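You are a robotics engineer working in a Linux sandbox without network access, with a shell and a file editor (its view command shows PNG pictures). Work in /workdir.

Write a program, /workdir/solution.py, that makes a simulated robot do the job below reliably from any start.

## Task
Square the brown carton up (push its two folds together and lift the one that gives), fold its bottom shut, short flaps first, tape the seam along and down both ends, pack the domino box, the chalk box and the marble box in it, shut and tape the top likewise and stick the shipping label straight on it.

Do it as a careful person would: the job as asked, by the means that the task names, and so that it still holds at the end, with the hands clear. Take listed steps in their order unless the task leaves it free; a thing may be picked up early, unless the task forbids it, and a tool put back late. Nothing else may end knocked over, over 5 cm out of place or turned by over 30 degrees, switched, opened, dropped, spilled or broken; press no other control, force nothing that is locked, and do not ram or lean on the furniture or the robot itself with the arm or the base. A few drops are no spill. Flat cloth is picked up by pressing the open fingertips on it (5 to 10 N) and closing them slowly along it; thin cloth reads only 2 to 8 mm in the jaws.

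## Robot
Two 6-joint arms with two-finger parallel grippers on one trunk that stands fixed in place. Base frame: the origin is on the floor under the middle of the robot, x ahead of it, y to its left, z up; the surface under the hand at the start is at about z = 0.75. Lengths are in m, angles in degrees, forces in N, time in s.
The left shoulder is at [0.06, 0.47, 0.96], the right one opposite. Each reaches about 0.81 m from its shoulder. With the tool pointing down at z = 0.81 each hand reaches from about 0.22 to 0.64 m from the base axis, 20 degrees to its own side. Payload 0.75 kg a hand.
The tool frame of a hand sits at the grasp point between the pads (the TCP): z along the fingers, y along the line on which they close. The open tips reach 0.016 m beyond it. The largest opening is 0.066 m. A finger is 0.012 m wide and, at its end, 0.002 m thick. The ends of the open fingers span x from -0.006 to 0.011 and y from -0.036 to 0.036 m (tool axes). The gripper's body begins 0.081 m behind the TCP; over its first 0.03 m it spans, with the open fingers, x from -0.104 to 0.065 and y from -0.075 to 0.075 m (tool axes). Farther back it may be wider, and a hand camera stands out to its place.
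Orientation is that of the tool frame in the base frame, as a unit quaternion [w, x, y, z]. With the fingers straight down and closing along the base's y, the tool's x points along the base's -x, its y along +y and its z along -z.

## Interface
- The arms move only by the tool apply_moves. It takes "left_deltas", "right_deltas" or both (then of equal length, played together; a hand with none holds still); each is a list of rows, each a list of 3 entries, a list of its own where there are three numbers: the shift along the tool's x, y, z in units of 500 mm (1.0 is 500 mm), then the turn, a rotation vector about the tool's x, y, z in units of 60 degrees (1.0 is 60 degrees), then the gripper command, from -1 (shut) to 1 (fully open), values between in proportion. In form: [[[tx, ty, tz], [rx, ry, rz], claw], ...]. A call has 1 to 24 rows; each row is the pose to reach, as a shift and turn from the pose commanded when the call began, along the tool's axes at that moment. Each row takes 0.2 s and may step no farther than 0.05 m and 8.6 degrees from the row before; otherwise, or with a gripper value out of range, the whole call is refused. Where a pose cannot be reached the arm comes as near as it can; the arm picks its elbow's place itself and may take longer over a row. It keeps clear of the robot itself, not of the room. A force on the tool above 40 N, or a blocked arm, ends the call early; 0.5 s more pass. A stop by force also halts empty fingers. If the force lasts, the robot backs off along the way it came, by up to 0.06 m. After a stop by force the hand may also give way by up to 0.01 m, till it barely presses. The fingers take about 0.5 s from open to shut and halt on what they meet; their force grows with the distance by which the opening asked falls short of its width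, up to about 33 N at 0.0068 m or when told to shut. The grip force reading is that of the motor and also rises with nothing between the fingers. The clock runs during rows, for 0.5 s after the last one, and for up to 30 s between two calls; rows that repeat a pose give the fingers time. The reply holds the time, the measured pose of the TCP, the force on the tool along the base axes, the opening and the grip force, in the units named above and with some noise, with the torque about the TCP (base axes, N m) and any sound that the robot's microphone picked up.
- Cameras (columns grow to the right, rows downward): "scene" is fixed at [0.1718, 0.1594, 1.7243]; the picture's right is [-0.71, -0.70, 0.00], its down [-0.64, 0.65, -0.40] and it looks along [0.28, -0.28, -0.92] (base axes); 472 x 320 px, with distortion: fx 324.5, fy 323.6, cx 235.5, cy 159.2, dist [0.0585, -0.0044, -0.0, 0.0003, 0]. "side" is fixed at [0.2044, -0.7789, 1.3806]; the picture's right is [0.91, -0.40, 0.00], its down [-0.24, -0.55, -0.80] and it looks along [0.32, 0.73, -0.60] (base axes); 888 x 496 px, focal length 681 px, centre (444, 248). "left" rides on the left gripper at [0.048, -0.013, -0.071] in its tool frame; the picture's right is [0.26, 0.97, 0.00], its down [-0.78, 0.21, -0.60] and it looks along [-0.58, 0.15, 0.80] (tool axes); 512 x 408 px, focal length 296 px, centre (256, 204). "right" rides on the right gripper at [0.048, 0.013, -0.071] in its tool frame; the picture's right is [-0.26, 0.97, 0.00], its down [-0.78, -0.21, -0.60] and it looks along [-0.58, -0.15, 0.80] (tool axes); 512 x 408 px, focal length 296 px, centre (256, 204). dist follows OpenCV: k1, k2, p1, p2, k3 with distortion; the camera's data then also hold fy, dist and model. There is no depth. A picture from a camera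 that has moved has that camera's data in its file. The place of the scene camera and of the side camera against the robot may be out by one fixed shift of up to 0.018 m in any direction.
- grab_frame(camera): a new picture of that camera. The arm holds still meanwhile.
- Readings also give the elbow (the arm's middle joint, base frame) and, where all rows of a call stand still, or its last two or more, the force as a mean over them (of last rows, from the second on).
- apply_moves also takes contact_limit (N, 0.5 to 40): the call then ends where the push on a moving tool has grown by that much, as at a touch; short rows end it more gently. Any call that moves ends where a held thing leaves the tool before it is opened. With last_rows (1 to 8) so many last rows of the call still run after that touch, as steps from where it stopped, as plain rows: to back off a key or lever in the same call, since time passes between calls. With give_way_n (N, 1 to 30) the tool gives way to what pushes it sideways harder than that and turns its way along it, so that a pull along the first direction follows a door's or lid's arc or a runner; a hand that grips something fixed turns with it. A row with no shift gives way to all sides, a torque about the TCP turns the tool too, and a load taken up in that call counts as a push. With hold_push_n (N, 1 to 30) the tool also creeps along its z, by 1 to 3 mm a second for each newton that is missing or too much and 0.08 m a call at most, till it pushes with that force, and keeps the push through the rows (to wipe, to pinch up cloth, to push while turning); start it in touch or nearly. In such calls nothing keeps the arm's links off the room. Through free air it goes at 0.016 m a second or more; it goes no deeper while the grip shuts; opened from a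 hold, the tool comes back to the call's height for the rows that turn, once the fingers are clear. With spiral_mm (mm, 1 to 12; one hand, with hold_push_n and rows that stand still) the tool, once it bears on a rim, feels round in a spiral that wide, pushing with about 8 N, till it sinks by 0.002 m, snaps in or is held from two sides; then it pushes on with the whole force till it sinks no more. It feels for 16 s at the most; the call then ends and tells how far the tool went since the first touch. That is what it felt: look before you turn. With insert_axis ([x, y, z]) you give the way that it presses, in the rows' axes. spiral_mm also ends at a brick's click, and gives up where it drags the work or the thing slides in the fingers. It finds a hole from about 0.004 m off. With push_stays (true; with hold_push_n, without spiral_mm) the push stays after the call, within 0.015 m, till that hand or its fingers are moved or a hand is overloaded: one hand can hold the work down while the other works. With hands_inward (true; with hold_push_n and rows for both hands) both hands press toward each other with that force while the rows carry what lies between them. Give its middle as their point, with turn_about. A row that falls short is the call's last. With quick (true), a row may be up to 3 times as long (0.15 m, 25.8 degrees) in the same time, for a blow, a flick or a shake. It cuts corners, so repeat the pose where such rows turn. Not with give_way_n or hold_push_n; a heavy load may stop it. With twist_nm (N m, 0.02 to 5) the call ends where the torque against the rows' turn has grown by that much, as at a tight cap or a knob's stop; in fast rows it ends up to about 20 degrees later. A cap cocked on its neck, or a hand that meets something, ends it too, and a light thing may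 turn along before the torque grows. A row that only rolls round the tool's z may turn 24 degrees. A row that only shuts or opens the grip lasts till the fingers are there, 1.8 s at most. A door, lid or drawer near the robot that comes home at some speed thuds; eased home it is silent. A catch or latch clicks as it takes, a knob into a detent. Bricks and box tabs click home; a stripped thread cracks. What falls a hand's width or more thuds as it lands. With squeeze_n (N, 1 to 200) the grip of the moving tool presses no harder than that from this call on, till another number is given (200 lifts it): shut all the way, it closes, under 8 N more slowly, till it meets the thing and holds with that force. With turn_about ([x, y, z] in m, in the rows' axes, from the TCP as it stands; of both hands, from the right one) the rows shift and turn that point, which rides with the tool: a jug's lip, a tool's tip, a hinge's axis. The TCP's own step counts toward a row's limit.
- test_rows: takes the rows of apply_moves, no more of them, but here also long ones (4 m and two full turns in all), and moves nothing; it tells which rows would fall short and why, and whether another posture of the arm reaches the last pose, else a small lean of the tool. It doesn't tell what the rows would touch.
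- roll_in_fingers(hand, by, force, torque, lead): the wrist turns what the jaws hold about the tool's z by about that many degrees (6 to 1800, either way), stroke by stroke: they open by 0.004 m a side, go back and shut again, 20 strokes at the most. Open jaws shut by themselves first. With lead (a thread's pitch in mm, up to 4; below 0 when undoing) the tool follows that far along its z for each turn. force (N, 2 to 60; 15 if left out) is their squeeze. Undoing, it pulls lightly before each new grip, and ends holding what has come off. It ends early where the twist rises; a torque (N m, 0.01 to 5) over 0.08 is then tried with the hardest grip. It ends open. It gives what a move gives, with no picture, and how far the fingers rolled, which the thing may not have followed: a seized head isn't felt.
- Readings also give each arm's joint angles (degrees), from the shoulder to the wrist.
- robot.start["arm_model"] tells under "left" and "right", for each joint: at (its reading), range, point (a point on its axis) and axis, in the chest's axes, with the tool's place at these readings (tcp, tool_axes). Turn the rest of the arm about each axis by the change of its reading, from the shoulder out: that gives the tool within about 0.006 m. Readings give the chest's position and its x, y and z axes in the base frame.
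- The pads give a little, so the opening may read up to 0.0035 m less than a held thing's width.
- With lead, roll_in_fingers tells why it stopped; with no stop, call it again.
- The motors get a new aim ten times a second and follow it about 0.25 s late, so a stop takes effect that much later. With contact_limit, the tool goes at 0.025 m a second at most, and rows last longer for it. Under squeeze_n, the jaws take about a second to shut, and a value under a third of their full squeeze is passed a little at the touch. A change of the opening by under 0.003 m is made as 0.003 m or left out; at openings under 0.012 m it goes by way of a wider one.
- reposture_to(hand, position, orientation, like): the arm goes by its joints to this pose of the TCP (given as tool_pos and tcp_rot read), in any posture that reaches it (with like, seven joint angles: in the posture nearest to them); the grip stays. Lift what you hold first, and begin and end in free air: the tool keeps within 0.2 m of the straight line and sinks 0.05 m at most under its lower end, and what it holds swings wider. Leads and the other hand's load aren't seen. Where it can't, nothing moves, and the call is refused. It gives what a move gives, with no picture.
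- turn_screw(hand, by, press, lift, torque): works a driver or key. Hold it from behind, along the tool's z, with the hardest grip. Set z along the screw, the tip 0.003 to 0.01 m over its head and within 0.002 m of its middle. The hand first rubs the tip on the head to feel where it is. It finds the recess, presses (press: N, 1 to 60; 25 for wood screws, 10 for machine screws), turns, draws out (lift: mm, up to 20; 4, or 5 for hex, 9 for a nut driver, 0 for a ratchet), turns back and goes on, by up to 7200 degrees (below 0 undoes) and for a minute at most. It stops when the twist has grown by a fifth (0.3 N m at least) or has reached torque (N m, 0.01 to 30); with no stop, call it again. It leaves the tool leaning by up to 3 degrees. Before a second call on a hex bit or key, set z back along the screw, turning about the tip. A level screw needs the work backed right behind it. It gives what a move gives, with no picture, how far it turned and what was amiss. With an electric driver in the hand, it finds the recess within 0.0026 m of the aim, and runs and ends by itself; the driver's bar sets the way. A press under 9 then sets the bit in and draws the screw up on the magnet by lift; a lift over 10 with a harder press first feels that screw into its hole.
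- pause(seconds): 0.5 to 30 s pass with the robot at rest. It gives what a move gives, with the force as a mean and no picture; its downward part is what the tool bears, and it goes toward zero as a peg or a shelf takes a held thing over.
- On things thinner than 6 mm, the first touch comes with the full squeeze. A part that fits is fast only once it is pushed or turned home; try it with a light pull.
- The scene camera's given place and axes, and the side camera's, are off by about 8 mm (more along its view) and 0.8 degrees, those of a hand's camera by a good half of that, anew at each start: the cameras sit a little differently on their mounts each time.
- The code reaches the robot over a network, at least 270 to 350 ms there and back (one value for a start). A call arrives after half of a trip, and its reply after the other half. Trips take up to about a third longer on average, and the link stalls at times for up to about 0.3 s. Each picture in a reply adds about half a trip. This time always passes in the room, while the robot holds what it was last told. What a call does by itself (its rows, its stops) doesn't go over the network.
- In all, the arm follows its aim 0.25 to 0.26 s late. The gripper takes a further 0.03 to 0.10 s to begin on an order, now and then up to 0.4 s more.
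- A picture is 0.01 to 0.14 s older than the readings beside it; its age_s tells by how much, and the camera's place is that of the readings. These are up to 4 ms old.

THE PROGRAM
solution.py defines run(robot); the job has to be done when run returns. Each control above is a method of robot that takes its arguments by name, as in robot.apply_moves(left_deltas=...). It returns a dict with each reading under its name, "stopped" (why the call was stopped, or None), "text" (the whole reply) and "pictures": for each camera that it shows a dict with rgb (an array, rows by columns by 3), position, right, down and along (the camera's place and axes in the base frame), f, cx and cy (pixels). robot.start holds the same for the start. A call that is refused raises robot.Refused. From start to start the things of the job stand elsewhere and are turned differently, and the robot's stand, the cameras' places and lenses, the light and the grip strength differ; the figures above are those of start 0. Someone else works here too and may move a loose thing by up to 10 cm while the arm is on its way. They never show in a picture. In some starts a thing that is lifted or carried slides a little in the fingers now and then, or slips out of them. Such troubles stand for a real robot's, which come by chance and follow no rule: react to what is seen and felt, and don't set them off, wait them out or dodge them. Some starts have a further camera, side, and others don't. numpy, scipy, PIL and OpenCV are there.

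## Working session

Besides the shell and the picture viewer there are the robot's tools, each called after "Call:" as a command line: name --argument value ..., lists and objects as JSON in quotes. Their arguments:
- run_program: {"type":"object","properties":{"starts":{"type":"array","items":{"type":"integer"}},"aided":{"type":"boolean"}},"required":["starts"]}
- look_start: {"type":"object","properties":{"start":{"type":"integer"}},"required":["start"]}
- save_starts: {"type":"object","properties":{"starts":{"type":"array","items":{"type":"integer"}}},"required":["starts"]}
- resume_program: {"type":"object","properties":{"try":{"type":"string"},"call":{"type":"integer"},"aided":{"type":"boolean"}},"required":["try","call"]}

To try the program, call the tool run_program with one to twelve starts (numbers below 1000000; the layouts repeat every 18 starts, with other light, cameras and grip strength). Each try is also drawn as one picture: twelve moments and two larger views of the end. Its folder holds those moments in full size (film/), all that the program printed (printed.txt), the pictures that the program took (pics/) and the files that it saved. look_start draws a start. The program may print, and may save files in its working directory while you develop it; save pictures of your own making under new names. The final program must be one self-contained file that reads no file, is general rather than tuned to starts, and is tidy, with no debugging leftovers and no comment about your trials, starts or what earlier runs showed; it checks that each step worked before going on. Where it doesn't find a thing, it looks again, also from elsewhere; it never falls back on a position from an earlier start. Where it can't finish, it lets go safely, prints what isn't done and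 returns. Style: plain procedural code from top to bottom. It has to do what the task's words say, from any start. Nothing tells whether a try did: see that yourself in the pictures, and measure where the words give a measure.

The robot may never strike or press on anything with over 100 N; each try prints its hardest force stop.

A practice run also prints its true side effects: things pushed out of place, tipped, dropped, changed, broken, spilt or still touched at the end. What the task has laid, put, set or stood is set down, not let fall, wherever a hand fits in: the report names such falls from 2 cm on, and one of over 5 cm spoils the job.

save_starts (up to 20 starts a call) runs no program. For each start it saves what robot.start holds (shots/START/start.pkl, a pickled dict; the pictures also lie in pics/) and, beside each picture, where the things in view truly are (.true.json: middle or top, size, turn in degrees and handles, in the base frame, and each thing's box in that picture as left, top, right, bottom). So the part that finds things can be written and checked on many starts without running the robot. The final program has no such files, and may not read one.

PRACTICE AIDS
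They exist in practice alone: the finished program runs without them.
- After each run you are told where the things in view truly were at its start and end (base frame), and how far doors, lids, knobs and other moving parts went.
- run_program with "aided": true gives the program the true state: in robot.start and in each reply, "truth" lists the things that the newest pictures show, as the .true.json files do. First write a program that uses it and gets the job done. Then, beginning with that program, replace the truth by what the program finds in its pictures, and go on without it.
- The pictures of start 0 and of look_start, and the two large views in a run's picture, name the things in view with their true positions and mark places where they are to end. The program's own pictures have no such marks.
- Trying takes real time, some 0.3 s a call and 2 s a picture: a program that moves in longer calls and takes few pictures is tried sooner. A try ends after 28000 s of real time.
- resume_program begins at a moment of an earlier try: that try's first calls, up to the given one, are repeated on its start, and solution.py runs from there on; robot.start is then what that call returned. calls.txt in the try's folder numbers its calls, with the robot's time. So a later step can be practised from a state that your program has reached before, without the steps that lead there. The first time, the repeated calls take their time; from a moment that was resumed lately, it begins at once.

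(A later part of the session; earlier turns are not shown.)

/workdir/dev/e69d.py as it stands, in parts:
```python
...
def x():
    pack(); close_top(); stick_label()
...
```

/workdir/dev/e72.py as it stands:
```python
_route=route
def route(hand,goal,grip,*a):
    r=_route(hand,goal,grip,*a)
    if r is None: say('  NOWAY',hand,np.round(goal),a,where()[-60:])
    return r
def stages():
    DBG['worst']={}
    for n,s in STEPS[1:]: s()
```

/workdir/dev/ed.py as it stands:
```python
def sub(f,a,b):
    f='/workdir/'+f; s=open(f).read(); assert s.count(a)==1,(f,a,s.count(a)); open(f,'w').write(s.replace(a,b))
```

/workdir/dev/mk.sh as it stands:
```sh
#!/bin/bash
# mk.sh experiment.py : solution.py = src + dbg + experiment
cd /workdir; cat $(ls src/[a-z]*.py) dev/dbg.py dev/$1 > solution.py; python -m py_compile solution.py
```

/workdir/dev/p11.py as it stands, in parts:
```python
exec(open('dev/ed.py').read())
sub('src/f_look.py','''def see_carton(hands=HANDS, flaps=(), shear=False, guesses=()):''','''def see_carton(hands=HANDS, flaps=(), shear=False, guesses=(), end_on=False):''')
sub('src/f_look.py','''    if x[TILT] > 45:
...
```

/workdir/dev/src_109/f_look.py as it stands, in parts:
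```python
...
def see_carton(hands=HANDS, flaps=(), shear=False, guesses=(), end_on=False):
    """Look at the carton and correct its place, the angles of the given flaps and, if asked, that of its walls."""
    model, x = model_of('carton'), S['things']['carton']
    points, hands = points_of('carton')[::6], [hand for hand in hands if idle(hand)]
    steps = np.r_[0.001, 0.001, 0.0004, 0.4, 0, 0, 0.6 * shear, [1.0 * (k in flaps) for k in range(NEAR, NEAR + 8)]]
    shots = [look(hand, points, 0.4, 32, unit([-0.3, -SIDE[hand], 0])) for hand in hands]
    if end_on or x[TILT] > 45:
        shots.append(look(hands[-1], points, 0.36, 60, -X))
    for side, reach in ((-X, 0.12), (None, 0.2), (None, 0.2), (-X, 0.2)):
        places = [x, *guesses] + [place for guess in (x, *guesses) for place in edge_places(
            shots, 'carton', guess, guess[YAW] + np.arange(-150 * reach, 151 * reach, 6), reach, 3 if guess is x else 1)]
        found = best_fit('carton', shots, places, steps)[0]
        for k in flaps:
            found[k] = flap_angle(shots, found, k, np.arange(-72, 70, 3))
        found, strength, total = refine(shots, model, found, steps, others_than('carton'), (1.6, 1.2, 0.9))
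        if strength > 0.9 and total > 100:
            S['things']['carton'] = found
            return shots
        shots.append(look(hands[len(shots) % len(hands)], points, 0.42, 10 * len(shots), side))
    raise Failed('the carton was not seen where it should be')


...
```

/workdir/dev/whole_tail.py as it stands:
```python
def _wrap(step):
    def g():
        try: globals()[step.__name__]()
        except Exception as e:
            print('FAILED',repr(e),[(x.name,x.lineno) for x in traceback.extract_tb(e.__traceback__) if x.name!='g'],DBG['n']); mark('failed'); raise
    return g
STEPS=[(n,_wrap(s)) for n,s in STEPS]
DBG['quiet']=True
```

```bash
cd /workdir; cat > /tmp/ed1.py <<'EOF'
exec(open('dev/ed.py').read())
sub('src/f_look.py','np.arange(-72, 70, 3))','np.arange(-72, 91 if x[k] > 45 else 70, 3))')
EOF
python /tmp/ed1.py; (python dev/dry.py e72.py $(head -9 dev/all.txt) > /tmp/d1.txt 2>&1 &) ; python dev/dry.py e72.py $(tail -9 dev/all.txt) > /tmp/d2.txt 2>&1; sleep 15; cat /tmp/d1.txt /tmp/d2.txt | cut -c1-220
```

```text
101_start54
       left domino box [ 0.3   -0.03   0.749 75.   ] lean 0 camera -1
       right domino box [ 0.363 -0.26   0.756  0.   ] lean 0 camera -1
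       left chalk box [ 0.27  -0.03   0.749 15.   ] lean 0 camera -1
       right chalk box [ 0.36 -0.26  0.79  0.  ] lean 0 camera -1
       left marble box [  0.33   -0.02    0.749 -30.   ] lean 0 camera -1
       right marble box [ 0.468 -0.26   0.756  0.   ] lean 22 camera 1
    ok, robot time 1015 cpu 32
101_start55
       left domino box [ 0.27   0.03   0.748 75.   ] lean 0 camera -1
       right domino box [ 0.363 -0.19   0.755  0.   ] lean 0 camera -1
       left chalk box [ 0.285  0.02   0.748 30.   ] lean 0 camera -1
       right chalk box [ 0.36  -0.19   0.789  0.   ] lean 0 camera -1
       left marble box [ 0.3    0.05   0.748 45.   ] lean 0 camera 1
       right marble box [ 0.468 -0.19   0.755  0.   ] lean 27 camera -1
    ok, robot time 1002 cpu 25
101_start56
       left domino box [ 0.315 -0.03   0.752 15.   ] lean 0 camera 1
       right domino box [ 0.363 -0.26   0.759  0.   ] lean 0 camera -1
       left chalk box [ 0.285 -0.03   0.752  0.   ] lean 0 camera -1
       right chalk box [ 0.36  -0.26   0.793  0.   ] lean 0 camera -1
       left marble box [ 0.33  -0.01   0.752 60.   ] lean 0 camera 1
       right marble box [ 0.468 -0.26   0.759  0.   ] lean 22 camera 1
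    ok, robot time 1004 cpu 27
101_start57
       left domino box [  0.315  -0.03    0.75  -90.   ] lean 0 camera 1
       right domino box [ 0.363 -0.25   0.757  0.   ] lean 0 camera -1
       left chalk box [ 0.345 -0.01   0.75  30.   ] lean 0 camera 1
       right chalk box [ 0.36  -0.25   0.791  0.   ] lean 0 camera -1
       left marble box [ 0.345 -0.01   0.75  45.   ] lean 0 camera 1
       right marble box [ 0.468 -0.25   0.757  0.   ] lean 22 camera 1
    ok, robot time 1010 cpu 25
098_start40
       left domino box [  0.3    -0.03    0.751 -90.   ] lean 0 camera 1
       right domino box [ 0.363 -0.26   0.758  0.   ] lean 0 camera -1
       left chalk box [ 0.33  -0.     0.751  0.   ] lean 0 camera -1
       right chalk box [ 0.36  -0.26   0.792  0.   ] lean 0 camera -1
       left marble box [  0.315  -0.01    0.751 -15.   ] lean 0 camera -1
       right marble box [ 0.468 -0.26   0.758  0.   ] lean 27 camera -1
    ok, robot time 999 cpu 25
101_start59
       left domino box [ 0.405 -0.05   0.752  0.   ] lean 28 camera -1
       right domino box [ 0.383 -0.26   0.759  0.   ] lean 0 camera -1
       left chalk box [  0.36   -0.07    0.752 -90.   ] lean 28 camera 1
       right chalk box [ 0.38  -0.26   0.793  0.   ] lean 0 camera -1
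       left marble box [  0.375  -0.07    0.752 -30.   ] lean 28 camera 1
       right marble box [ 0.489 -0.26   0.759  0.   ] lean 22 camera 1
    ok, robot time 1019 cpu 25
101_start60
       left domino box [  0.27  -0.03   0.75 -90.  ] lean 0 camera 1
       right domino box [ 0.363 -0.25   0.757  0.   ] lean 0 camera -1
       left chalk box [ 0.285 -0.02   0.75   0.   ] lean 0 camera -1
       right chalk box [ 0.36  -0.25   0.791  0.   ] lean 0 camera -1
       left marble box [  0.36   0.01   0.75 -45.  ] lean 0 camera -1
       right marble box [ 0.468 -0.25   0.757  0.   ] lean 22 camera 1
    ok, robot time 1020 cpu 26
098_start43
       left domino box [  0.33   -0.01    0.751 -90.   ] lean 0 camera -1
       right domino box [ 0.363 -0.26   0.758  0.   ] lean 0 camera -1
       left chalk box [ 0.33  -0.01   0.751 75.   ] lean 0 camera -1
       right chalk box [ 0.36  -0.26   0.792  0.   ] lean 0 camera -1
       left marble box [  0.3    -0.01    0.751 -15.   ] lean 0 camera -1
       right marble box [ 0.468 -0.26   0.758  0.   ] lean 27 camera -1
    ok, robot time 1002 cpu 26
101_start44
       left domino box [ 0.345 -0.01   0.75  60.   ] lean 0 camera -1
       right domino box [ 0.363 -0.23   0.757  0.   ] lean 0 camera -1
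       left chalk box [ 0.33 -0.01  0.75 60.  ] lean 0 camera -1
       right chalk box [ 0.36  -0.23   0.791  0.   ] lean 0 camera -1
       left marble box [  0.345   0.01    0.75  -30.   ] lean 0 camera -1
       right marble box [ 0.468 -0.23   0.757  0.   ] lean 27 camera -1
    ok, robot time 999 cpu 24
101_start45
       left domino box [  0.345  -0.04    0.751 -90.   ] lean 14 camera -1
       right domino box [ 0.363 -0.26   0.758  0.   ] lean 0 camera -1
       left chalk box [ 0.255 -0.02   0.751  0.   ] lean 0 camera -1
       right chalk box [ 0.36  -0.26   0.792  0.   ] lean 0 camera -1
       left marble box [  0.315  -0.      0.751 -30.   ] lean 0 camera -1
       right marble box [ 0.468 -0.26   0.758  0.   ] lean 27 camera -1
    ok, robot time 997 cpu 30
101_start46
       left domino box [  0.33   -0.03    0.753 -90.   ] lean 0 camera 1
       right domino box [ 0.365 -0.26   0.76   0.   ] lean 0 camera -1
       left chalk box [  0.36   -0.02    0.753 -90.   ] lean 0 camera 1
       right chalk box [ 0.362 -0.26   0.794  0.   ] lean 0 camera -1
       left marble box [ 0.345 -0.01   0.753 60.   ] lean 0 camera 1
       right marble box [ 0.47 -0.26  0.76  0.  ] lean 22 camera 1
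    ok, robot time 1023 cpu 24
101_start47
       left domino box [ 0.345 -0.04   0.75   0.   ] lean 14 camera 1
       right domino box [ 0.363 -0.26   0.757  0.   ] lean 0 camera -1
       left chalk box [ 0.285 -0.05   0.75  30.   ] lean 0 camera -1
       right chalk box [ 0.36  -0.26   0.791  0.   ] lean 0 camera -1
       left marble box [ 0.285 -0.04   0.75   0.   ] lean 0 camera -1
       right marble box [ 0.468 -0.26   0.757  0.   ] lean 27 camera -1
    ok, robot time 999 cpu 27
097_start30
       left domino box [  0.33   -0.06    0.749 -90.   ] lean 14 camera 1
       right domino box [ 0.363 -0.26   0.756  0.   ] lean 0 camera -1
       left chalk box [  0.345  -0.02    0.749 -15.   ] lean 0 camera 1
       right chalk box [ 0.36 -0.26  0.79  0.  ] lean 0 camera -1
       left marble box [ 0.36  -0.01   0.749 30.   ] lean 0 camera -1
       right marble box [ 0.468 -0.26   0.756  0.   ] lean 22 camera 1
    ok, robot time 1000 cpu 24
101_start49
       left domino box [ 0.33  -0.04   0.751  0.   ] lean 14 camera 1
       right domino box [ 0.363 -0.26   0.758  0.   ] lean 0 camera -1
       left chalk box [ 0.3   -0.05   0.751 15.   ] lean 0 camera 1
       right chalk box [ 0.36  -0.26   0.792  0.   ] lean 0 camera -1
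       left marble box [  0.315  -0.05    0.751 -15.   ] lean 14 camera 1
       right marble box [ 0.468 -0.26   0.758  0.   ] lean 27 camera -1
    ok, robot time 1000 cpu 27
097_start14
       left domino box [ 0.3   -0.03   0.748 15.   ] lean 0 camera -1
       right domino box [ 0.363 -0.26   0.755  0.   ] lean 0 camera -1
       left chalk box [  0.285  -0.03    0.748 -15.   ] lean 0 camera -1
       right chalk box [ 0.36  -0.26   0.789  0.   ] lean 0 camera -1
       left marble box [ 0.3   -0.02   0.748 45.   ] lean 0 camera -1
       right marble box [ 0.468 -0.26   0.755  0.   ] lean 27 camera -1
    ok, robot time 980 cpu 26
097_start15
       left domino box [ 0.3   -0.03   0.748 45.   ] lean 0 camera 1
       right domino box [ 0.363 -0.26   0.755  0.   ] lean 0 camera -1
       left chalk box [ 0.27  -0.02   0.748 30.   ] lean 0 camera -1
       right chalk box [ 0.36  -0.26   0.789  0.   ] lean 0 camera -1
       left marble box [ 0.315 -0.03   0.748 45.   ] lean 0 camera 1
       right marble box [ 0.468 -0.26   0.755  0.   ] lean 22 camera 1
    ok, robot time 1039 cpu 28
097_start16
       left domino box [ 0.315 -0.02   0.751 75.   ] lean 0 camera -1
       right domino box [ 0.363 -0.26   0.758  0.   ] lean 0 camera -1
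       left chalk box [ 0.27  -0.03   0.751 15.   ] lean 0 camera -1
       right chalk box [ 0.36  -0.26   0.792  0.   ] lean 0 camera -1
       left marble box [ 0.315 -0.03   0.751 45.   ] lean 0 camera 1
       right marble box [ 0.468 -0.26   0.758  0.   ] lean 22 camera 1
    ok, robot time 982 cpu 27
101_start53
       left domino box [ 0.285 -0.06   0.749  0.   ] lean 0 camera 1
       right domino box [ 0.363 -0.26   0.756  0.   ] lean 0 camera -1
       left chalk box [ 0.27  -0.06   0.749 15.   ] lean 0 camera 1
       right chalk box [ 0.36 -0.26  0.79  0.  ] lean 0 camera -1
       left marble box [  0.375  -0.05    0.749 -15.   ] lean 14 camera 1
       right marble box [ 0.468 -0.26   0.756  0.   ] lean 22 camera 1
    ok, robot time 1028 cpu 28
```

```bash
cd /workdir; rm -rf dev/src_112; cp -r src dev/src_112; cat dev/full.py dev/whole_tail.py > dev/e56.py; bash dev/mk.sh e56.py; wc -l solution.py; df -h /workdir | tail -1
```

```text
2534 solution.py
/dev/vda        252G  8.5G   73G  11% /
```

Call:
run_program --starts '[72,73,74,75,76,95,78,89]' --aided true

```text
start 72: the program ran to its end; ended at 1434 s after 665 calls; force stops 1, the hardest at 40 N; side effects: none; picture: runs/113_start72/film.png
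truly, at the start (base frame, m): domino box middle [0.322, 0.154, 0.773], turned -97.0 degrees; brown carton inside top [0.402, -0.085, 0.828], turned -120.0 degrees; chalk box middle [0.41, 0.123, 0.77], turned -90.0 degrees; marble box middle [0.423, 0.232, 0.778], turned -86.0 degrees; shipping label middle [0.537, 0.139, 0.831], turned -94.0 degrees; black packing board middle [0.439, 0.181, 0.753], turned -94.0 degrees; brown carton back bottom flap middle [0.289, -0.193, 0.761], turned to 0.0 degrees (shut 90.0, open 0.0); brown carton front bottom flap middle [0.363, -0.063, 0.752], turned to 0.0 degrees (shut 90.0, open 0.0); brown carton left bottom flap middle [0.384, -0.035, 0.758], turned to 0.0 degrees (shut 90.0, open 0.0); brown carton back wall middle [0.366, -0.237, 0.761], turned to 178.0 degrees (shut 90.0, open 0.0); brown carton right bottom flap middle [0.275, -0.226, 0.754], turned to -0.0 degrees (shut 90.0, open 0.0); brown carton left wall middle [0.458, -0.077, 0.758], turned to 2.0 degrees (shut 90.0, open 0.0); brown carton right wall middle [0.348, -0.268, 0.754], turned to 2.0 degrees (shut 90.0, open 0.0); label feeder middle [0.563, 0.137, 0.793], turned -94.0 degrees; brown carton back top flap middle [0.443, -0.282, 0.761], turned to 0.0 degrees (shut 90.0, open 0.0); brown carton front top flap middle [0.517, -0.151, 0.752], turned to 0.0 degrees (shut 90.0, open 0.0)
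truly, at the end (base frame, m): brown carton middle [0.358, -0.23, 0.802], turned 152.0 degrees; domino box middle [0.365, -0.146, 0.774], turned -28.0 degrees; brown carton inside top [0.394, -0.162, 0.758], turned 152.0 degrees; chalk box middle [0.36, -0.143, 0.805], turned -27.0 degrees; marble box middle [0.46, -0.195, 0.78], turned -117.0 degrees; shipping label middle [0.402, -0.134, 0.855], turned -116.0 degrees; brown carton front top flap middle [0.376, -0.196, 0.853], turned to 90.2 degrees (shut 90.0, open 0.0); brown carton left top flap middle [0.457, -0.196, 0.849], turned to 89.9 degrees (shut 90.0, open 0.0); brown carton right top flap middle [0.327, -0.126, 0.849], turned to 89.9 degrees (shut 90.0, open 0.0); brown carton back top flap middle [0.408, -0.126, 0.853], turned to 90.3 degrees (shut 90.0, open 0.0); red tape gun middle [0.417, -0.525, 0.785], turned 11.0 degrees; brown carton front bottom flap middle [0.376, -0.196, 0.752], turned to 90.0 degrees (shut 90.0, open 0.0); brown carton right wall middle [0.293, -0.109, 0.802], turned to 88.3 degrees (shut 90.0, open 0.0); brown carton left wall middle [0.491, -0.213, 0.802], turned to 88.3 degrees (shut 90.0, open 0.0); green side board middle [0.414, -0.54, 0.753], turned -90.0 degrees; brown carton left bottom flap middle [0.457, -0.196, 0.755], turned to 89.7 degrees (shut 90.0, open 0.0)
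truly, parts that move: brown carton back bottom flap turns from 90 (shut) to 0 (open) degrees: 0 at the start, -1.5 to 90.3 on the way, 90 at the end; brown carton front bottom flap turns from 90 (shut) to 0 (open) degrees: 0 at the start, -1.5 to 90.3 on the way, 90 at the end; brown carton left bottom flap turns from 90 (shut) to 0 (open) degrees: 0 at the start, 0 to 104 on the way, 89.7 at the end; brown carton back wall turns from 90 (shut) to 0 (open) degrees: 178 at the start, 45 to 178 on the way, 91.7 at the end; brown carton right bottom flap turns from 90 (shut) to 0 (open) degrees: -0 at the start, -0.1 to 105.5 on the way, 89.7 at the end; brown carton left wall turns from 90 (shut) to 0 (open) degrees: 2 at the start, 2 to 135 on the way, 88.3 at the end; brown carton right wall turns from 90 (shut) to 0 (open) degrees: 2 at the start, 2 to 135 on the way, 88.3 at the end; brown carton back top flap turns from 90 (shut) to 0 (open) degrees: 0 at the start, -54.3 to 90.3 on the way, 90.3 at the end
The carton is packed, taped and labelled.

start 73: the program ran to its end; ended at 1325 s after 585 calls; force stops 0; side effects: none; picture: runs/113_start73/film.png
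truly, at the start (base frame, m): domino box middle [0.273, 0.247, 0.773], turned -98.0 degrees; brown carton inside top [0.317, -0.008, 0.828], turned -90.0 degrees; chalk box middle [0.361, 0.214, 0.77], turned -91.0 degrees; marble box middle [0.375, 0.323, 0.778], turned -87.0 degrees; shipping label middle [0.487, 0.228, 0.831], turned -95.0 degrees; brown carton back wall middle [0.363, -0.158, 0.761], turned to 178.0 degrees (shut 90.0, open 0.0); brown carton left wall middle [0.362, 0.027, 0.758], turned to 2.0 degrees (shut 90.0, open 0.0); brown carton back bottom flap middle [0.274, -0.158, 0.761], turned to 0.0 degrees (shut 90.0, open 0.0); brown carton front bottom flap middle [0.273, -0.009, 0.752], turned to 0.0 degrees (shut 90.0, open 0.0); brown carton left bottom flap middle [0.277, 0.027, 0.758], turned to 0.0 degrees (shut 90.0, open 0.0); brown carton back top flap middle [0.452, -0.158, 0.761], turned to 0.0 degrees (shut 90.0, open 0.0); brown carton front top flap middle [0.451, -0.008, 0.752], turned to 0.0 degrees (shut 90.0, open 0.0); brown carton left top flap middle [0.447, 0.027, 0.758], turned to 0.0 degrees (shut 90.0, open 0.0); black packing board middle [0.391, 0.271, 0.753], turned -95.0 degrees; label feeder middle [0.513, 0.226, 0.793], turned -95.0 degrees; red tape gun middle [0.358, -0.389, 0.785], turned 10.0 degrees
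truly, at the end (base frame, m): brown carton middle [0.42, -0.082, 0.802], turned -22.0 degrees; domino box middle [0.363, -0.139, 0.774], turned 157.0 degrees; chalk box middle [0.36, -0.139, 0.805], turned 158.0 degrees; marble box middle [0.457, -0.181, 0.78], turned -113.0 degrees; shipping label middle [0.4, -0.124, 0.855], turned -110.0 degrees; red tape gun middle [0.363, -0.389, 0.785], turned 7.0 degrees; brown carton back top flap middle [0.376, -0.188, 0.853], turned to 90.2 degrees (shut 90.0, open 0.0); brown carton back wall middle [0.361, -0.224, 0.802], turned to 89.8 degrees (shut 90.0, open 0.0); green side board middle [0.359, -0.403, 0.753], turned -90.0 degrees; brown carton left top flap middle [0.323, -0.125, 0.849], turned to 89.9 degrees (shut 90.0, open 0.0); black packing board middle [0.391, 0.271, 0.753], turned -95.0 degrees; brown carton right top flap middle [0.459, -0.181, 0.849], turned to 89.9 degrees (shut 90.0, open 0.0); brown carton front top flap middle [0.406, -0.117, 0.853], turned to 90.2 degrees (shut 90.0, open 0.0); brown carton back bottom flap middle [0.376, -0.188, 0.752], turned to 90.0 degrees (shut 90.0, open 0.0); brown carton left wall middle [0.287, -0.11, 0.802], turned to 90.2 degrees (shut 90.0, open 0.0); brown carton right wall middle [0.494, -0.195, 0.802], turned to 90.2 degrees (shut 90.0, open 0.0)
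truly, parts that move: brown carton back wall turns from 90 (shut) to 0 (open) degrees: 178 at the start, 45 to 178 on the way, 89.8 at the end; brown carton left wall turns from 90 (shut) to 0 (open) degrees: 2 at the start, 2 to 135 on the way, 90.2 at the end; brown carton back bottom flap turns from 90 (shut) to 0 (open) degrees: 0 at the start, -1.8 to 90.3 on the way, 90 at the end; brown carton front bottom flap turns from 90 (shut) to 0 (open) degrees: 0 at the start, 0 to 90.3 on the way, 90 at the end; brown carton left bottom flap turns from 90 (shut) to 0 (open) degrees: 0 at the start, 0 to 105.5 on the way, 89.7 at the end; brown carton back top flap turns from 90 (shut) to 0 (open) degrees: 0 at the start, -66.9 to 90.3 on the way, 90.2 at the end; brown carton front top flap turns from 90 (shut) to 0 (open) degrees: 0 at the start, -62 to 90.3 on the way, 90.2 at the end; brown carton left top flap turns from 90 (shut) to 0 (open) degrees: 0 at the start, 0 to 104.1 on the way, 89.9 at the end
The carton is packed, taped and labelled.

start 74: the program ran to its end; ended at 865 s after 399 calls; force stops 0; side effects: none; picture: runs/113_start74/film.png
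truly, at the start (base frame, m): brown carton middle [0.44, -0.13, 0.752], turned -105.0 degrees; domino box middle [0.317, 0.127, 0.773], turned -94.0 degrees; brown carton inside top [0.397, -0.118, 0.828], turned -105.0 degrees; chalk box middle [0.407, 0.1, 0.77], turned -87.0 degrees; marble box middle [0.414, 0.21, 0.778], turned -83.0 degrees; shipping label middle [0.532, 0.123, 0.831], turned -91.0 degrees; black packing board middle [0.433, 0.16, 0.753], turned -91.0 degrees; label feeder middle [0.558, 0.123, 0.793], turned -91.0 degrees; brown carton back bottom flap middle [0.314, -0.251, 0.761], turned to 0.0 degrees (shut 90.0, open 0.0); brown carton front bottom flap middle [0.354, -0.106, 0.752], turned to 0.0 degrees (shut 90.0, open 0.0); brown carton left bottom flap middle [0.367, -0.073, 0.758], turned to 0.0 degrees (shut 90.0, open 0.0); brown carton right bottom flap middle [0.309, -0.286, 0.754], turned to -0.0 degrees (shut 90.0, open 0.0); brown carton back wall middle [0.4, -0.274, 0.761], turned to 178.0 degrees (shut 90.0, open 0.0); brown carton left wall middle [0.449, -0.096, 0.758], turned to 2.0 degrees (shut 90.0, open 0.0); brown carton right wall middle [0.391, -0.308, 0.754], turned to 2.0 degrees (shut 90.0, open 0.0); brown carton back top flap middle [0.486, -0.298, 0.761], turned to 0.0 degrees (shut 90.0, open 0.0)
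truly, at the end (base frame, m): brown carton middle [0.396, -0.343, 0.802], turned -178.0 degrees; domino box middle [0.357, -0.267, 0.774], turned -178.0 degrees; brown carton inside top [0.392, -0.267, 0.758], turned -178.0 degrees; chalk box middle [0.315, -0.14, 0.764], turned -18.0 degrees; marble box middle [0.414, 0.21, 0.778], turned -83.0 degrees; shipping label middle [0.532, 0.123, 0.831], turned -91.0 degrees; brown carton right top flap middle [0.279, -0.272, 0.887], turned to 1.1 degrees (shut 90.0, open 0.0); brown carton front top flap middle [0.396, -0.364, 0.885], turned to -32.5 degrees (shut 90.0, open 0.0); brown carton right wall middle [0.278, -0.272, 0.802], turned to 87.9 degrees (shut 90.0, open 0.0); brown carton back top flap middle [0.383, -0.172, 0.886], turned to -28.9 degrees (shut 90.0, open 0.0); brown carton right bottom flap middle [0.316, -0.269, 0.756], turned to 89.8 degrees (shut 90.0, open 0.0); brown carton left top flap middle [0.501, -0.262, 0.887], turned to 0.1 degrees (shut 90.0, open 0.0); brown carton front bottom flap middle [0.394, -0.305, 0.752], turned to 90.2 degrees (shut 90.0, open 0.0); brown carton back wall middle [0.384, -0.19, 0.802], turned to 92.1 degrees (shut 90.0, open 0.0); brown carton back bottom flap middle [0.385, -0.228, 0.752], turned to 90.2 degrees (shut 90.0, open 0.0); brown carton left wall middle [0.501, -0.262, 0.802], turned to 87.9 degrees (shut 90.0, open 0.0)
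truly, parts that move: brown carton back bottom flap turns from 90 (shut) to 0 (open) degrees: 0 at the start, -1.7 to 90.3 on the way, 90.2 at the end; brown carton front bottom flap turns from 90 (shut) to 0 (open) degrees: 0 at the start, -1.5 to 90.3 on the way, 90.2 at the end; brown carton left bottom flap turns from 90 (shut) to 0 (open) degrees: 0 at the start, 0 to 102 on the way, 89.8 at the end; brown carton right bottom flap turns from 90 (shut) to 0 (open) degrees: -0 at the start, -0 to 105 on the way, 89.8 at the end; brown carton back wall turns from 90 (shut) to 0 (open) degrees: 178 at the start, 45 to 178 on the way, 92.1 at the end; brown carton left wall turns from 90 (shut) to 0 (open) degrees: 2 at the start, 2 to 135 on the way, 87.9 at the end; brown carton right wall turns from 90 (shut) to 0 (open) degrees: 2 at the start, 2 to 135 on the way, 87.9 at the end; brown carton back top flap turns from 90 (shut) to 0 (open) degrees: 0 at the start, -60.7 to 3.1 on the way, -28.9 at the end
FAILED Failed('the left arm has no room or no reach') [('fill', 2378), ('pack', 2247), ('hand_over', 2215), ('pick_box', 2173), ('push_clear', 2155), ('reach_for', 1204), ('choose', 660)] 394
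Not done: packing the boxes; shutting and taping the top; sticking the label on. Reason: the left arm has no room or no reach.

start 75: the program ran to its end; ended at 1358 s after 639 calls; force stops 0; side effects: none; picture: runs/113_start75/film.png
truly, at the start (base frame, m): brown carton middle [0.429, -0.058, 0.752], turned -98.0 degrees; domino box middle [0.393, 0.176, 0.773], turned -86.0 degrees; brown carton inside top [0.384, -0.052, 0.828], turned -98.0 degrees; chalk box middle [0.485, 0.162, 0.77], turned -79.0 degrees; marble box middle [0.477, 0.272, 0.778], turned -75.0 degrees; shipping label middle [0.606, 0.201, 0.831], turned -83.0 degrees; brown carton left bottom flap middle [0.349, -0.011, 0.758], turned to 0.0 degrees (shut 90.0, open 0.0); brown carton front bottom flap middle [0.341, -0.046, 0.752], turned to 0.0 degrees (shut 90.0, open 0.0); brown carton back bottom flap middle [0.32, -0.194, 0.761], turned to 0.0 degrees (shut 90.0, open 0.0); black packing board middle [0.503, 0.224, 0.753], turned -83.0 degrees; brown carton left wall middle [0.433, -0.023, 0.758], turned to 2.0 degrees (shut 90.0, open 0.0); brown carton right bottom flap middle [0.319, -0.229, 0.754], turned to -0.0 degrees (shut 90.0, open 0.0); brown carton back wall middle [0.408, -0.206, 0.761], turned to 178.0 degrees (shut 90.0, open 0.0); brown carton right wall middle [0.403, -0.241, 0.754], turned to 2.0 degrees (shut 90.0, open 0.0); brown carton left top flap middle [0.518, -0.035, 0.758], turned to 0.0 degrees (shut 90.0, open 0.0); label feeder middle [0.632, 0.204, 0.793], turned -83.0 degrees
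truly, at the end (base frame, m): brown carton middle [0.424, -0.085, 0.802], turned -22.0 degrees; domino box middle [0.367, -0.144, 0.774], turned -22.0 degrees; brown carton inside top [0.395, -0.156, 0.758], turned -22.0 degrees; chalk box middle [0.361, -0.143, 0.805], turned -22.0 degrees; marble box middle [0.463, -0.184, 0.78], turned -112.0 degrees; shipping label middle [0.401, -0.127, 0.855], turned -111.0 degrees; brown carton back top flap middle [0.379, -0.191, 0.853], turned to 90.2 degrees (shut 90.0, open 0.0); brown carton back wall middle [0.365, -0.227, 0.802], turned to 89.3 degrees (shut 90.0, open 0.0); brown carton left top flap middle [0.325, -0.129, 0.849], turned to 89.9 degrees (shut 90.0, open 0.0); brown carton right top flap middle [0.463, -0.183, 0.849], turned to 89.9 degrees (shut 90.0, open 0.0); red tape gun middle [0.461, -0.444, 0.785], turned 9.0 degrees; brown carton front top flap middle [0.409, -0.12, 0.853], turned to 90.2 degrees (shut 90.0, open 0.0); brown carton left wall middle [0.29, -0.115, 0.802], turned to 90.7 degrees (shut 90.0, open 0.0); brown carton back bottom flap middle [0.379, -0.191, 0.752], turned to 90.0 degrees (shut 90.0, open 0.0); green side board middle [0.463, -0.469, 0.753], turned -90.0 degrees; brown carton right wall middle [0.498, -0.197, 0.802], turned to 90.7 degrees (shut 90.0, open 0.0)
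truly, parts that move: brown carton left bottom flap turns from 90 (shut) to 0 (open) degrees: 0 at the start, 0 to 102.4 on the way, 89.7 at the end; brown carton front bottom flap turns from 90 (shut) to 0 (open) degrees: 0 at the start, 0 to 90.3 on the way, 90 at the end; brown carton back bottom flap turns from 90 (shut) to 0 (open) degrees: 0 at the start, -2.6 to 90.3 on the way, 90 at the end; brown carton left wall turns from 90 (shut) to 0 (open) degrees: 2 at the start, 2 to 135 on the way, 90.7 at the end; brown carton right bottom flap turns from 90 (shut) to 0 (open) degrees: -0 at the start, -0 to 111.2 on the way, 89.7 at the end; brown carton back wall turns from 90 (shut) to 0 (open) degrees: 178 at the start, 45 to 178 on the way, 89.3 at the end; brown carton right wall turns from 90 (shut) to 0 (open) degrees: 2 at the start, 2 to 135 on the way, 90.7 at the end; brown carton left top flap turns from 90 (shut) to 0 (open) degrees: 0 at the start, 0 to 105.6 on the way, 89.9 at the end
The carton is packed, taped and labelled.

start 76: the program ran to its end; ended at 1332 s after 607 calls; force stops 0; side effects: none; picture: runs/113_start76/film.png
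truly, at the start (base frame, m): domino box middle [0.402, 0.13, 0.773], turned -86.0 degrees; brown carton inside top [0.422, -0.116, 0.828], turned -122.0 degrees; chalk box middle [0.494, 0.117, 0.77], turned -79.0 degrees; marble box middle [0.486, 0.226, 0.778], turned -75.0 degrees; shipping label middle [0.615, 0.157, 0.831], turned -83.0 degrees; brown carton front bottom flap middle [0.384, -0.092, 0.752], turned to 0.0 degrees (shut 90.0, open 0.0); brown carton back bottom flap middle [0.305, -0.22, 0.761], turned to 0.0 degrees (shut 90.0, open 0.0); brown carton left bottom flap middle [0.406, -0.065, 0.758], turned to 0.0 degrees (shut 90.0, open 0.0); brown carton right bottom flap middle [0.29, -0.252, 0.754], turned to -0.0 degrees (shut 90.0, open 0.0); brown carton back wall middle [0.381, -0.267, 0.761], turned to 178.0 degrees (shut 90.0, open 0.0); brown carton left wall middle [0.478, -0.109, 0.758], turned to 2.0 degrees (shut 90.0, open 0.0); brown carton right wall middle [0.362, -0.297, 0.754], turned to 2.0 degrees (shut 90.0, open 0.0); black packing board middle [0.512, 0.179, 0.753], turned -83.0 degrees; brown carton left top flap middle [0.55, -0.154, 0.758], turned to 0.0 degrees (shut 90.0, open 0.0); brown carton front top flap middle [0.535, -0.186, 0.752], turned to 0.0 degrees (shut 90.0, open 0.0); brown carton back top flap middle [0.456, -0.313, 0.761], turned to 0.0 degrees (shut 90.0, open 0.0)
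truly, at the end (base frame, m): brown carton middle [0.418, -0.089, 0.802], turned -23.0 degrees; domino box middle [0.357, -0.145, 0.774], turned -23.0 degrees; brown carton inside top [0.388, -0.16, 0.758], turned -23.0 degrees; chalk box middle [0.355, -0.143, 0.805], turned 156.0 degrees; marble box middle [0.453, -0.189, 0.78], turned -115.0 degrees; shipping label middle [0.398, -0.128, 0.855], turned -112.0 degrees; brown carton back top flap middle [0.368, -0.193, 0.853], turned to 90.2 degrees (shut 90.0, open 0.0); brown carton back wall middle [0.353, -0.228, 0.802], turned to 88.3 degrees (shut 90.0, open 0.0); brown carton left top flap middle [0.318, -0.131, 0.849], turned to 89.9 degrees (shut 90.0, open 0.0); brown carton right top flap middle [0.454, -0.187, 0.849], turned to 89.9 degrees (shut 90.0, open 0.0); brown carton front top flap middle [0.403, -0.124, 0.853], turned to 90.3 degrees (shut 90.0, open 0.0); brown carton back bottom flap middle [0.368, -0.193, 0.752], turned to 90.0 degrees (shut 90.0, open 0.0); brown carton left wall middle [0.283, -0.114, 0.802], turned to 91.7 degrees (shut 90.0, open 0.0); brown carton right wall middle [0.488, -0.203, 0.802], turned to 91.7 degrees (shut 90.0, open 0.0); brown carton left bottom flap middle [0.318, -0.131, 0.755], turned to 89.7 degrees (shut 90.0, open 0.0); brown carton right bottom flap middle [0.454, -0.187, 0.755], turned to 89.7 degrees (shut 90.0, open 0.0)
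truly, parts that move: brown carton front bottom flap turns from 90 (shut) to 0 (open) degrees: 0 at the start, 0 to 90.3 on the way, 90 at the end; brown carton back bottom flap turns from 90 (shut) to 0 (open) degrees: 0 at the start, -1.6 to 90.3 on the way, 90 at the end; brown carton left bottom flap turns from 90 (shut) to 0 (open) degrees: 0 at the start, 0 to 102.2 on the way, 89.7 at the end; brown carton right bottom flap turns from 90 (shut) to 0 (open) degrees: -0 at the start, -0 to 111.7 on the way, 89.7 at the end; brown carton back wall turns from 90 (shut) to 0 (open) degrees: 178 at the start, 45 to 178 on the way, 88.3 at the end; brown carton left wall turns from 90 (shut) to 0 (open) degrees: 2 at the start, 2 to 135 on the way, 91.7 at the end; brown carton right wall turns from 90 (shut) to 0 (open) degrees: 2 at the start, 2 to 135 on the way, 91.7 at the end; brown carton left top flap turns from 90 (shut) to 0 (open) degrees: 0 at the start, 0 to 106.1 on the way, 89.9 at the end
The carton is packed, taped and labelled.

start 95: the program ran to its end; ended at 1390 s after 645 calls; force stops 0; side effects: none; picture: runs/113_start95/film.png
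truly, at the start (base frame, m): brown carton middle [0.494, -0.171, 0.752], turned -60.0 degrees; domino box middle [0.432, 0.07, 0.773], turned -87.0 degrees; brown carton inside top [0.455, -0.193, 0.828], turned -60.0 degrees; chalk box middle [0.524, 0.055, 0.77], turned -80.0 degrees; marble box middle [0.517, 0.164, 0.778], turned -76.0 degrees; shipping label middle [0.645, 0.093, 0.831], turned -84.0 degrees; brown carton left bottom flap middle [0.403, -0.183, 0.758], turned to 0.0 degrees (shut 90.0, open 0.0); brown carton front bottom flap middle [0.417, -0.215, 0.752], turned to 0.0 degrees (shut 90.0, open 0.0); brown carton left wall middle [0.477, -0.14, 0.758], turned to 2.0 degrees (shut 90.0, open 0.0); brown carton back bottom flap middle [0.492, -0.345, 0.761], turned to 0.0 degrees (shut 90.0, open 0.0); brown carton left top flap middle [0.55, -0.098, 0.758], turned to 0.0 degrees (shut 90.0, open 0.0); brown carton front top flap middle [0.571, -0.127, 0.752], turned to 0.0 degrees (shut 90.0, open 0.0); brown carton back wall middle [0.569, -0.301, 0.761], turned to 178.0 degrees (shut 90.0, open 0.0)
truly, at the end (base frame, m): brown carton middle [0.375, -0.233, 0.802], turned 144.0 degrees; domino box middle [0.389, -0.144, 0.774], turned 144.0 degrees; brown carton inside top [0.42, -0.17, 0.758], turned 144.0 degrees; chalk box middle [0.391, -0.15, 0.805], turned -36.0 degrees; marble box middle [0.479, -0.215, 0.78], turned -126.0 degrees; shipping label middle [0.434, -0.146, 0.855], turned -123.0 degrees; brown carton front top flap middle [0.397, -0.202, 0.853], turned to 90.2 degrees (shut 90.0, open 0.0); brown carton left top flap middle [0.477, -0.213, 0.849], turned to 89.9 degrees (shut 90.0, open 0.0); brown carton right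 top flap middle [0.359, -0.125, 0.849], turned to 89.9 degrees (shut 90.0, open 0.0); brown carton back top flap middle [0.439, -0.137, 0.853], turned to 90.2 degrees (shut 90.0, open 0.0); brown carton front bottom flap middle [0.397, -0.202, 0.752], turned to 90.0 degrees (shut 90.0, open 0.0); brown carton left wall middle [0.509, -0.235, 0.802], turned to 88.5 degrees (shut 90.0, open 0.0); brown carton right wall middle [0.328, -0.104, 0.802], turned to 88.5 degrees (shut 90.0, open 0.0); brown carton left bottom flap middle [0.477, -0.213, 0.755], turned to 89.7 degrees (shut 90.0, open 0.0); brown carton back wall middle [0.462, -0.106, 0.802], turned to 91.5 degrees (shut 90.0, open 0.0); brown carton back bottom flap middle [0.439, -0.137, 0.752], turned to 90.0 degrees (shut 90.0, open 0.0)
truly, parts that move: brown carton left bottom flap turns from 90 (shut) to 0 (open) degrees: 0 at the start, 0 to 107 on the way, 89.7 at the end; brown carton front bottom flap turns from 90 (shut) to 0 (open) degrees: 0 at the start, -1.4 to 90.3 on the way, 90 at the end; brown carton left wall turns from 90 (shut) to 0 (open) degrees: 2 at the start, 2 to 135 on the way, 88.5 at the end; brown carton back bottom flap turns from 90 (shut) to 0 (open) degrees: 0 at the start, -1.5 to 90.3 on the way, 90 at the end; brown carton left top flap turns from 90 (shut) to 0 (open) degrees: 0 at the start, 0 to 103 on the way, 89.9 at the end; brown carton front top flap turns from 90 (shut) to 0 (open) degrees: 0 at the start, -65.2 to 90.3 on the way, 90.2 at the end; brown carton back wall turns from 90 (shut) to 0 (open) degrees: 178 at the start, 45 to 178 on the way, 91.5 at the end; brown carton back top flap turns from 90 (shut) to 0 (open) degrees: 0 at the start, -59.9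 to 90.3 on the way, 90.2 at the end
The carton is packed, taped and labelled.

start 78: the program ran to its end; ended at 64 s after 41 calls; force stops 0; side effects: none; picture: runs/113_start78/film.png
truly, at the start (base frame, m): brown carton middle [0.438, -0.065, 0.752], turned -86.0 degrees; domino box middle [0.582, 0.37, 0.773], turned 103.0 degrees; brown carton inside top [0.393, -0.068, 0.828], turned -86.0 degrees; chalk box middle [0.489, 0.37, 0.77], turned 110.0 degrees; marble box middle [0.514, 0.262, 0.778], turned 114.0 degrees; shipping label middle [0.375, 0.312, 0.831], turned 106.0 degrees; brown carton left bottom flap middle [0.351, -0.036, 0.758], turned to 0.0 degrees (shut 90.0, open 0.0); brown carton front bottom flap middle [0.349, -0.071, 0.752], turned to 0.0 degrees (shut 90.0, open 0.0); brown carton left wall middle [0.435, -0.03, 0.758], turned to 2.0 degrees (shut 90.0, open 0.0); label feeder middle [0.35, 0.305, 0.793], turned 106.0 degrees; brown carton back bottom flap middle [0.36, -0.221, 0.761], turned to 0.0 degrees (shut 90.0, open 0.0); brown carton back wall middle [0.448, -0.215, 0.761], turned to 178.0 degrees (shut 90.0, open 0.0); brown carton left top flap middle [0.52, -0.024, 0.758], turned to 0.0 degrees (shut 90.0, open 0.0); brown carton right bottom flap middle [0.366, -0.256, 0.754], turned to -0.0 degrees (shut 90.0, open 0.0); brown carton front top flap middle [0.526, -0.059, 0.752], turned to 0.0 degrees (shut 90.0, open 0.0); black packing board middle [0.481, 0.305, 0.753], turned 106.0 degrees
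truly, at the end (base frame, m): brown carton middle [0.438, -0.065, 0.752], turned -86.0 degrees; domino box middle [0.582, 0.37, 0.773], turned 103.0 degrees; brown carton inside top [0.393, -0.068, 0.828], turned -86.0 degrees; chalk box middle [0.489, 0.37, 0.77], turned 110.0 degrees; marble box middle [0.514, 0.262, 0.778], turned 114.0 degrees; shipping label middle [0.375, 0.312, 0.831], turned 106.0 degrees; label feeder middle [0.35, 0.305, 0.793], turned 106.0 degrees; brown carton right bottom flap middle [0.366, -0.256, 0.754], turned to -0.0 degrees (shut 90.0, open 0.0); red tape gun middle [0.419, -0.461, 0.785], turned 14.0 degrees; brown carton back bottom flap middle [0.36, -0.221, 0.761], turned to 0.0 degrees (shut 90.0, open 0.0); green side board middle [0.421, -0.474, 0.753], turned -86.0 degrees; brown carton right wall middle [0.451, -0.25, 0.754], turned to 2.0 degrees (shut 90.0, open 0.0); black packing board middle [0.481, 0.305, 0.753], turned 106.0 degrees; brown carton back wall middle [0.448, -0.215, 0.761], turned to 178.0 degrees (shut 90.0, open 0.0); brown carton right top flap middle [0.535, -0.244, 0.754], turned to -0.0 degrees (shut 90.0, open 0.0); brown carton back top flap middle [0.537, -0.209, 0.761], turned to 0.0 degrees (shut 90.0, open 0.0)
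truly, parts that move: brown carton left bottom flap turns from 90 (shut) to 0 (open) degrees: 0 at the start, 0 to 0 on the way, 0 at the end; brown carton front bottom flap turns from 90 (shut) to 0 (open) degrees: 0 at the start, 0 to 0 on the way, 0 at the end; brown carton left wall turns from 90 (shut) to 0 (open) degrees: 2 at the start, 2 to 2 on the way, 2 at the end; brown carton back bottom flap turns from 90 (shut) to 0 (open) degrees: 0 at the start, 0 to 0 on the way, 0 at the end; brown carton back wall turns from 90 (shut) to 0 (open) degrees: 178 at the start, 178 to 178 on the way, 178 at the end; brown carton left top flap turns from 90 (shut) to 0 (open) degrees: 0 at the start, 0 to 0 on the way, 0 at the end; brown carton right bottom flap turns from 90 (shut) to 0 (open) degrees: -0 at the start, -0 to -0 on the way, -0 at the end; brown carton front top flap turns from 90 (shut) to 0 (open) degrees: 0 at the start, 0 to 0 on the way, 0 at the end
FAILED Failed('too little texture on the table to calibrate the arms') [('survey', 1130), ('calibrate', 533), ('feature_tracks', 475)] 38
Not done: finding the things; squaring the carton up; shutting and taping the bottom; packing the boxes; shutting and taping the top; sticking the label on. Reason: too little texture on the table to calibrate the arms.

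start 89: the program ran to its end; ended at 1400 s after 629 calls; force stops 0; side effects: none; picture: runs/113_start89/film.png
truly, at the start (base frame, m): brown carton middle [0.336, -0.197, 0.752], turned -83.0 degrees; domino box middle [0.254, 0.068, 0.773], turned -89.0 degrees; brown carton inside top [0.292, -0.202, 0.828], turned -83.0 degrees; chalk box middle [0.345, 0.048, 0.77], turned -82.0 degrees; marble box middle [0.343, 0.159, 0.778], turned -78.0 degrees; shipping label middle [0.468, 0.081, 0.831], turned -86.0 degrees; black packing board middle [0.366, 0.11, 0.753], turned -86.0 degrees; label feeder middle [0.494, 0.083, 0.793], turned -86.0 degrees; brown carton left top flap middle [0.416, -0.152, 0.758], turned to 0.0 degrees (shut 90.0, open 0.0); brown carton left wall middle [0.332, -0.162, 0.758], turned to 2.0 degrees (shut 90.0, open 0.0); brown carton left bottom flap middle [0.247, -0.173, 0.758], turned to 0.0 degrees (shut 90.0, open 0.0); brown carton front top flap middle [0.424, -0.186, 0.752], turned to 0.0 degrees (shut 90.0, open 0.0); brown carton back wall middle [0.354, -0.346, 0.761], turned to 178.0 degrees (shut 90.0, open 0.0); brown carton back top flap middle [0.443, -0.335, 0.761], turned to 0.0 degrees (shut 90.0, open 0.0); brown carton back bottom flap middle [0.266, -0.357, 0.761], turned to 0.0 degrees (shut 90.0, open 0.0); brown carton right wall middle [0.359, -0.381, 0.754], turned to 2.0 degrees (shut 90.0, open 0.0)
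truly, at the end (base frame, m): brown carton middle [0.364, -0.226, 0.802], turned 152.0 degrees; domino box middle [0.372, -0.141, 0.774], turned 151.0 degrees; brown carton inside top [0.401, -0.159, 0.758], turned 152.0 degrees; chalk box middle [0.369, -0.142, 0.805], turned 152.0 degrees; marble box middle [0.46, -0.193, 0.78], turned -29.0 degrees; shipping label middle [0.413, -0.13, 0.855], turned -116.0 degrees; brown carton front top flap middle [0.382, -0.193, 0.853], turned to 90.2 degrees (shut 90.0, open 0.0); brown carton left top flap middle [0.463, -0.194, 0.849], turned to 90.0 degrees (shut 90.0, open 0.0); brown carton right top flap middle [0.335, -0.122, 0.849], turned to 90.0 degrees (shut 90.0, open 0.0); red tape gun middle [0.372, -0.566, 0.785], turned 11.0 degrees; brown carton back top flap middle [0.415, -0.123, 0.853], turned to 90.3 degrees (shut 90.0, open 0.0); brown carton front bottom flap middle [0.382, -0.193, 0.752], turned to 90.0 degrees (shut 90.0, open 0.0); brown carton right wall middle [0.3, -0.104, 0.802], turned to 88.1 degrees (shut 90.0, open 0.0); brown carton left wall middle [0.497, -0.211, 0.802], turned to 88.1 degrees (shut 90.0, open 0.0); green side board middle [0.364, -0.59, 0.753], turned -90.0 degrees; brown carton left bottom flap middle [0.463, -0.194, 0.755], turned to 89.7 degrees (shut 90.0, open 0.0)
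truly, parts that move: brown carton left top flap turns from 90 (shut) to 0 (open) degrees: 0 at the start, -0.3 to 103.3 on the way, 90 at the end; brown carton left wall turns from 90 (shut) to 0 (open) degrees: 2 at the start, 2 to 135 on the way, 88.1 at the end; brown carton left bottom flap turns from 90 (shut) to 0 (open) degrees: 0 at the start, 0 to 105.7 on the way, 89.7 at the end; brown carton front top flap turns from 90 (shut) to 0 (open) degrees: 0 at the start, -67.7 to 90.3 on the way, 90.2 at the end; brown carton back wall turns from 90 (shut) to 0 (open) degrees: 178 at the start, 45 to 178 on the way, 91.9 at the end; brown carton back top flap turns from 90 (shut) to 0 (open) degrees: 0 at the start, -62.2 to 90.3 on the way, 90.3 at the end; brown carton back bottom flap turns from 90 (shut) to 0 (open) degrees: 0 at the start, -1.5 to 90.3 on the way, 90 at the end; brown carton right wall turns from 90 (shut) to 0 (open) degrees: 2 at the start, 2 to 135 on the way, 88.1 at the end
The carton is packed, taped and labelled.
```

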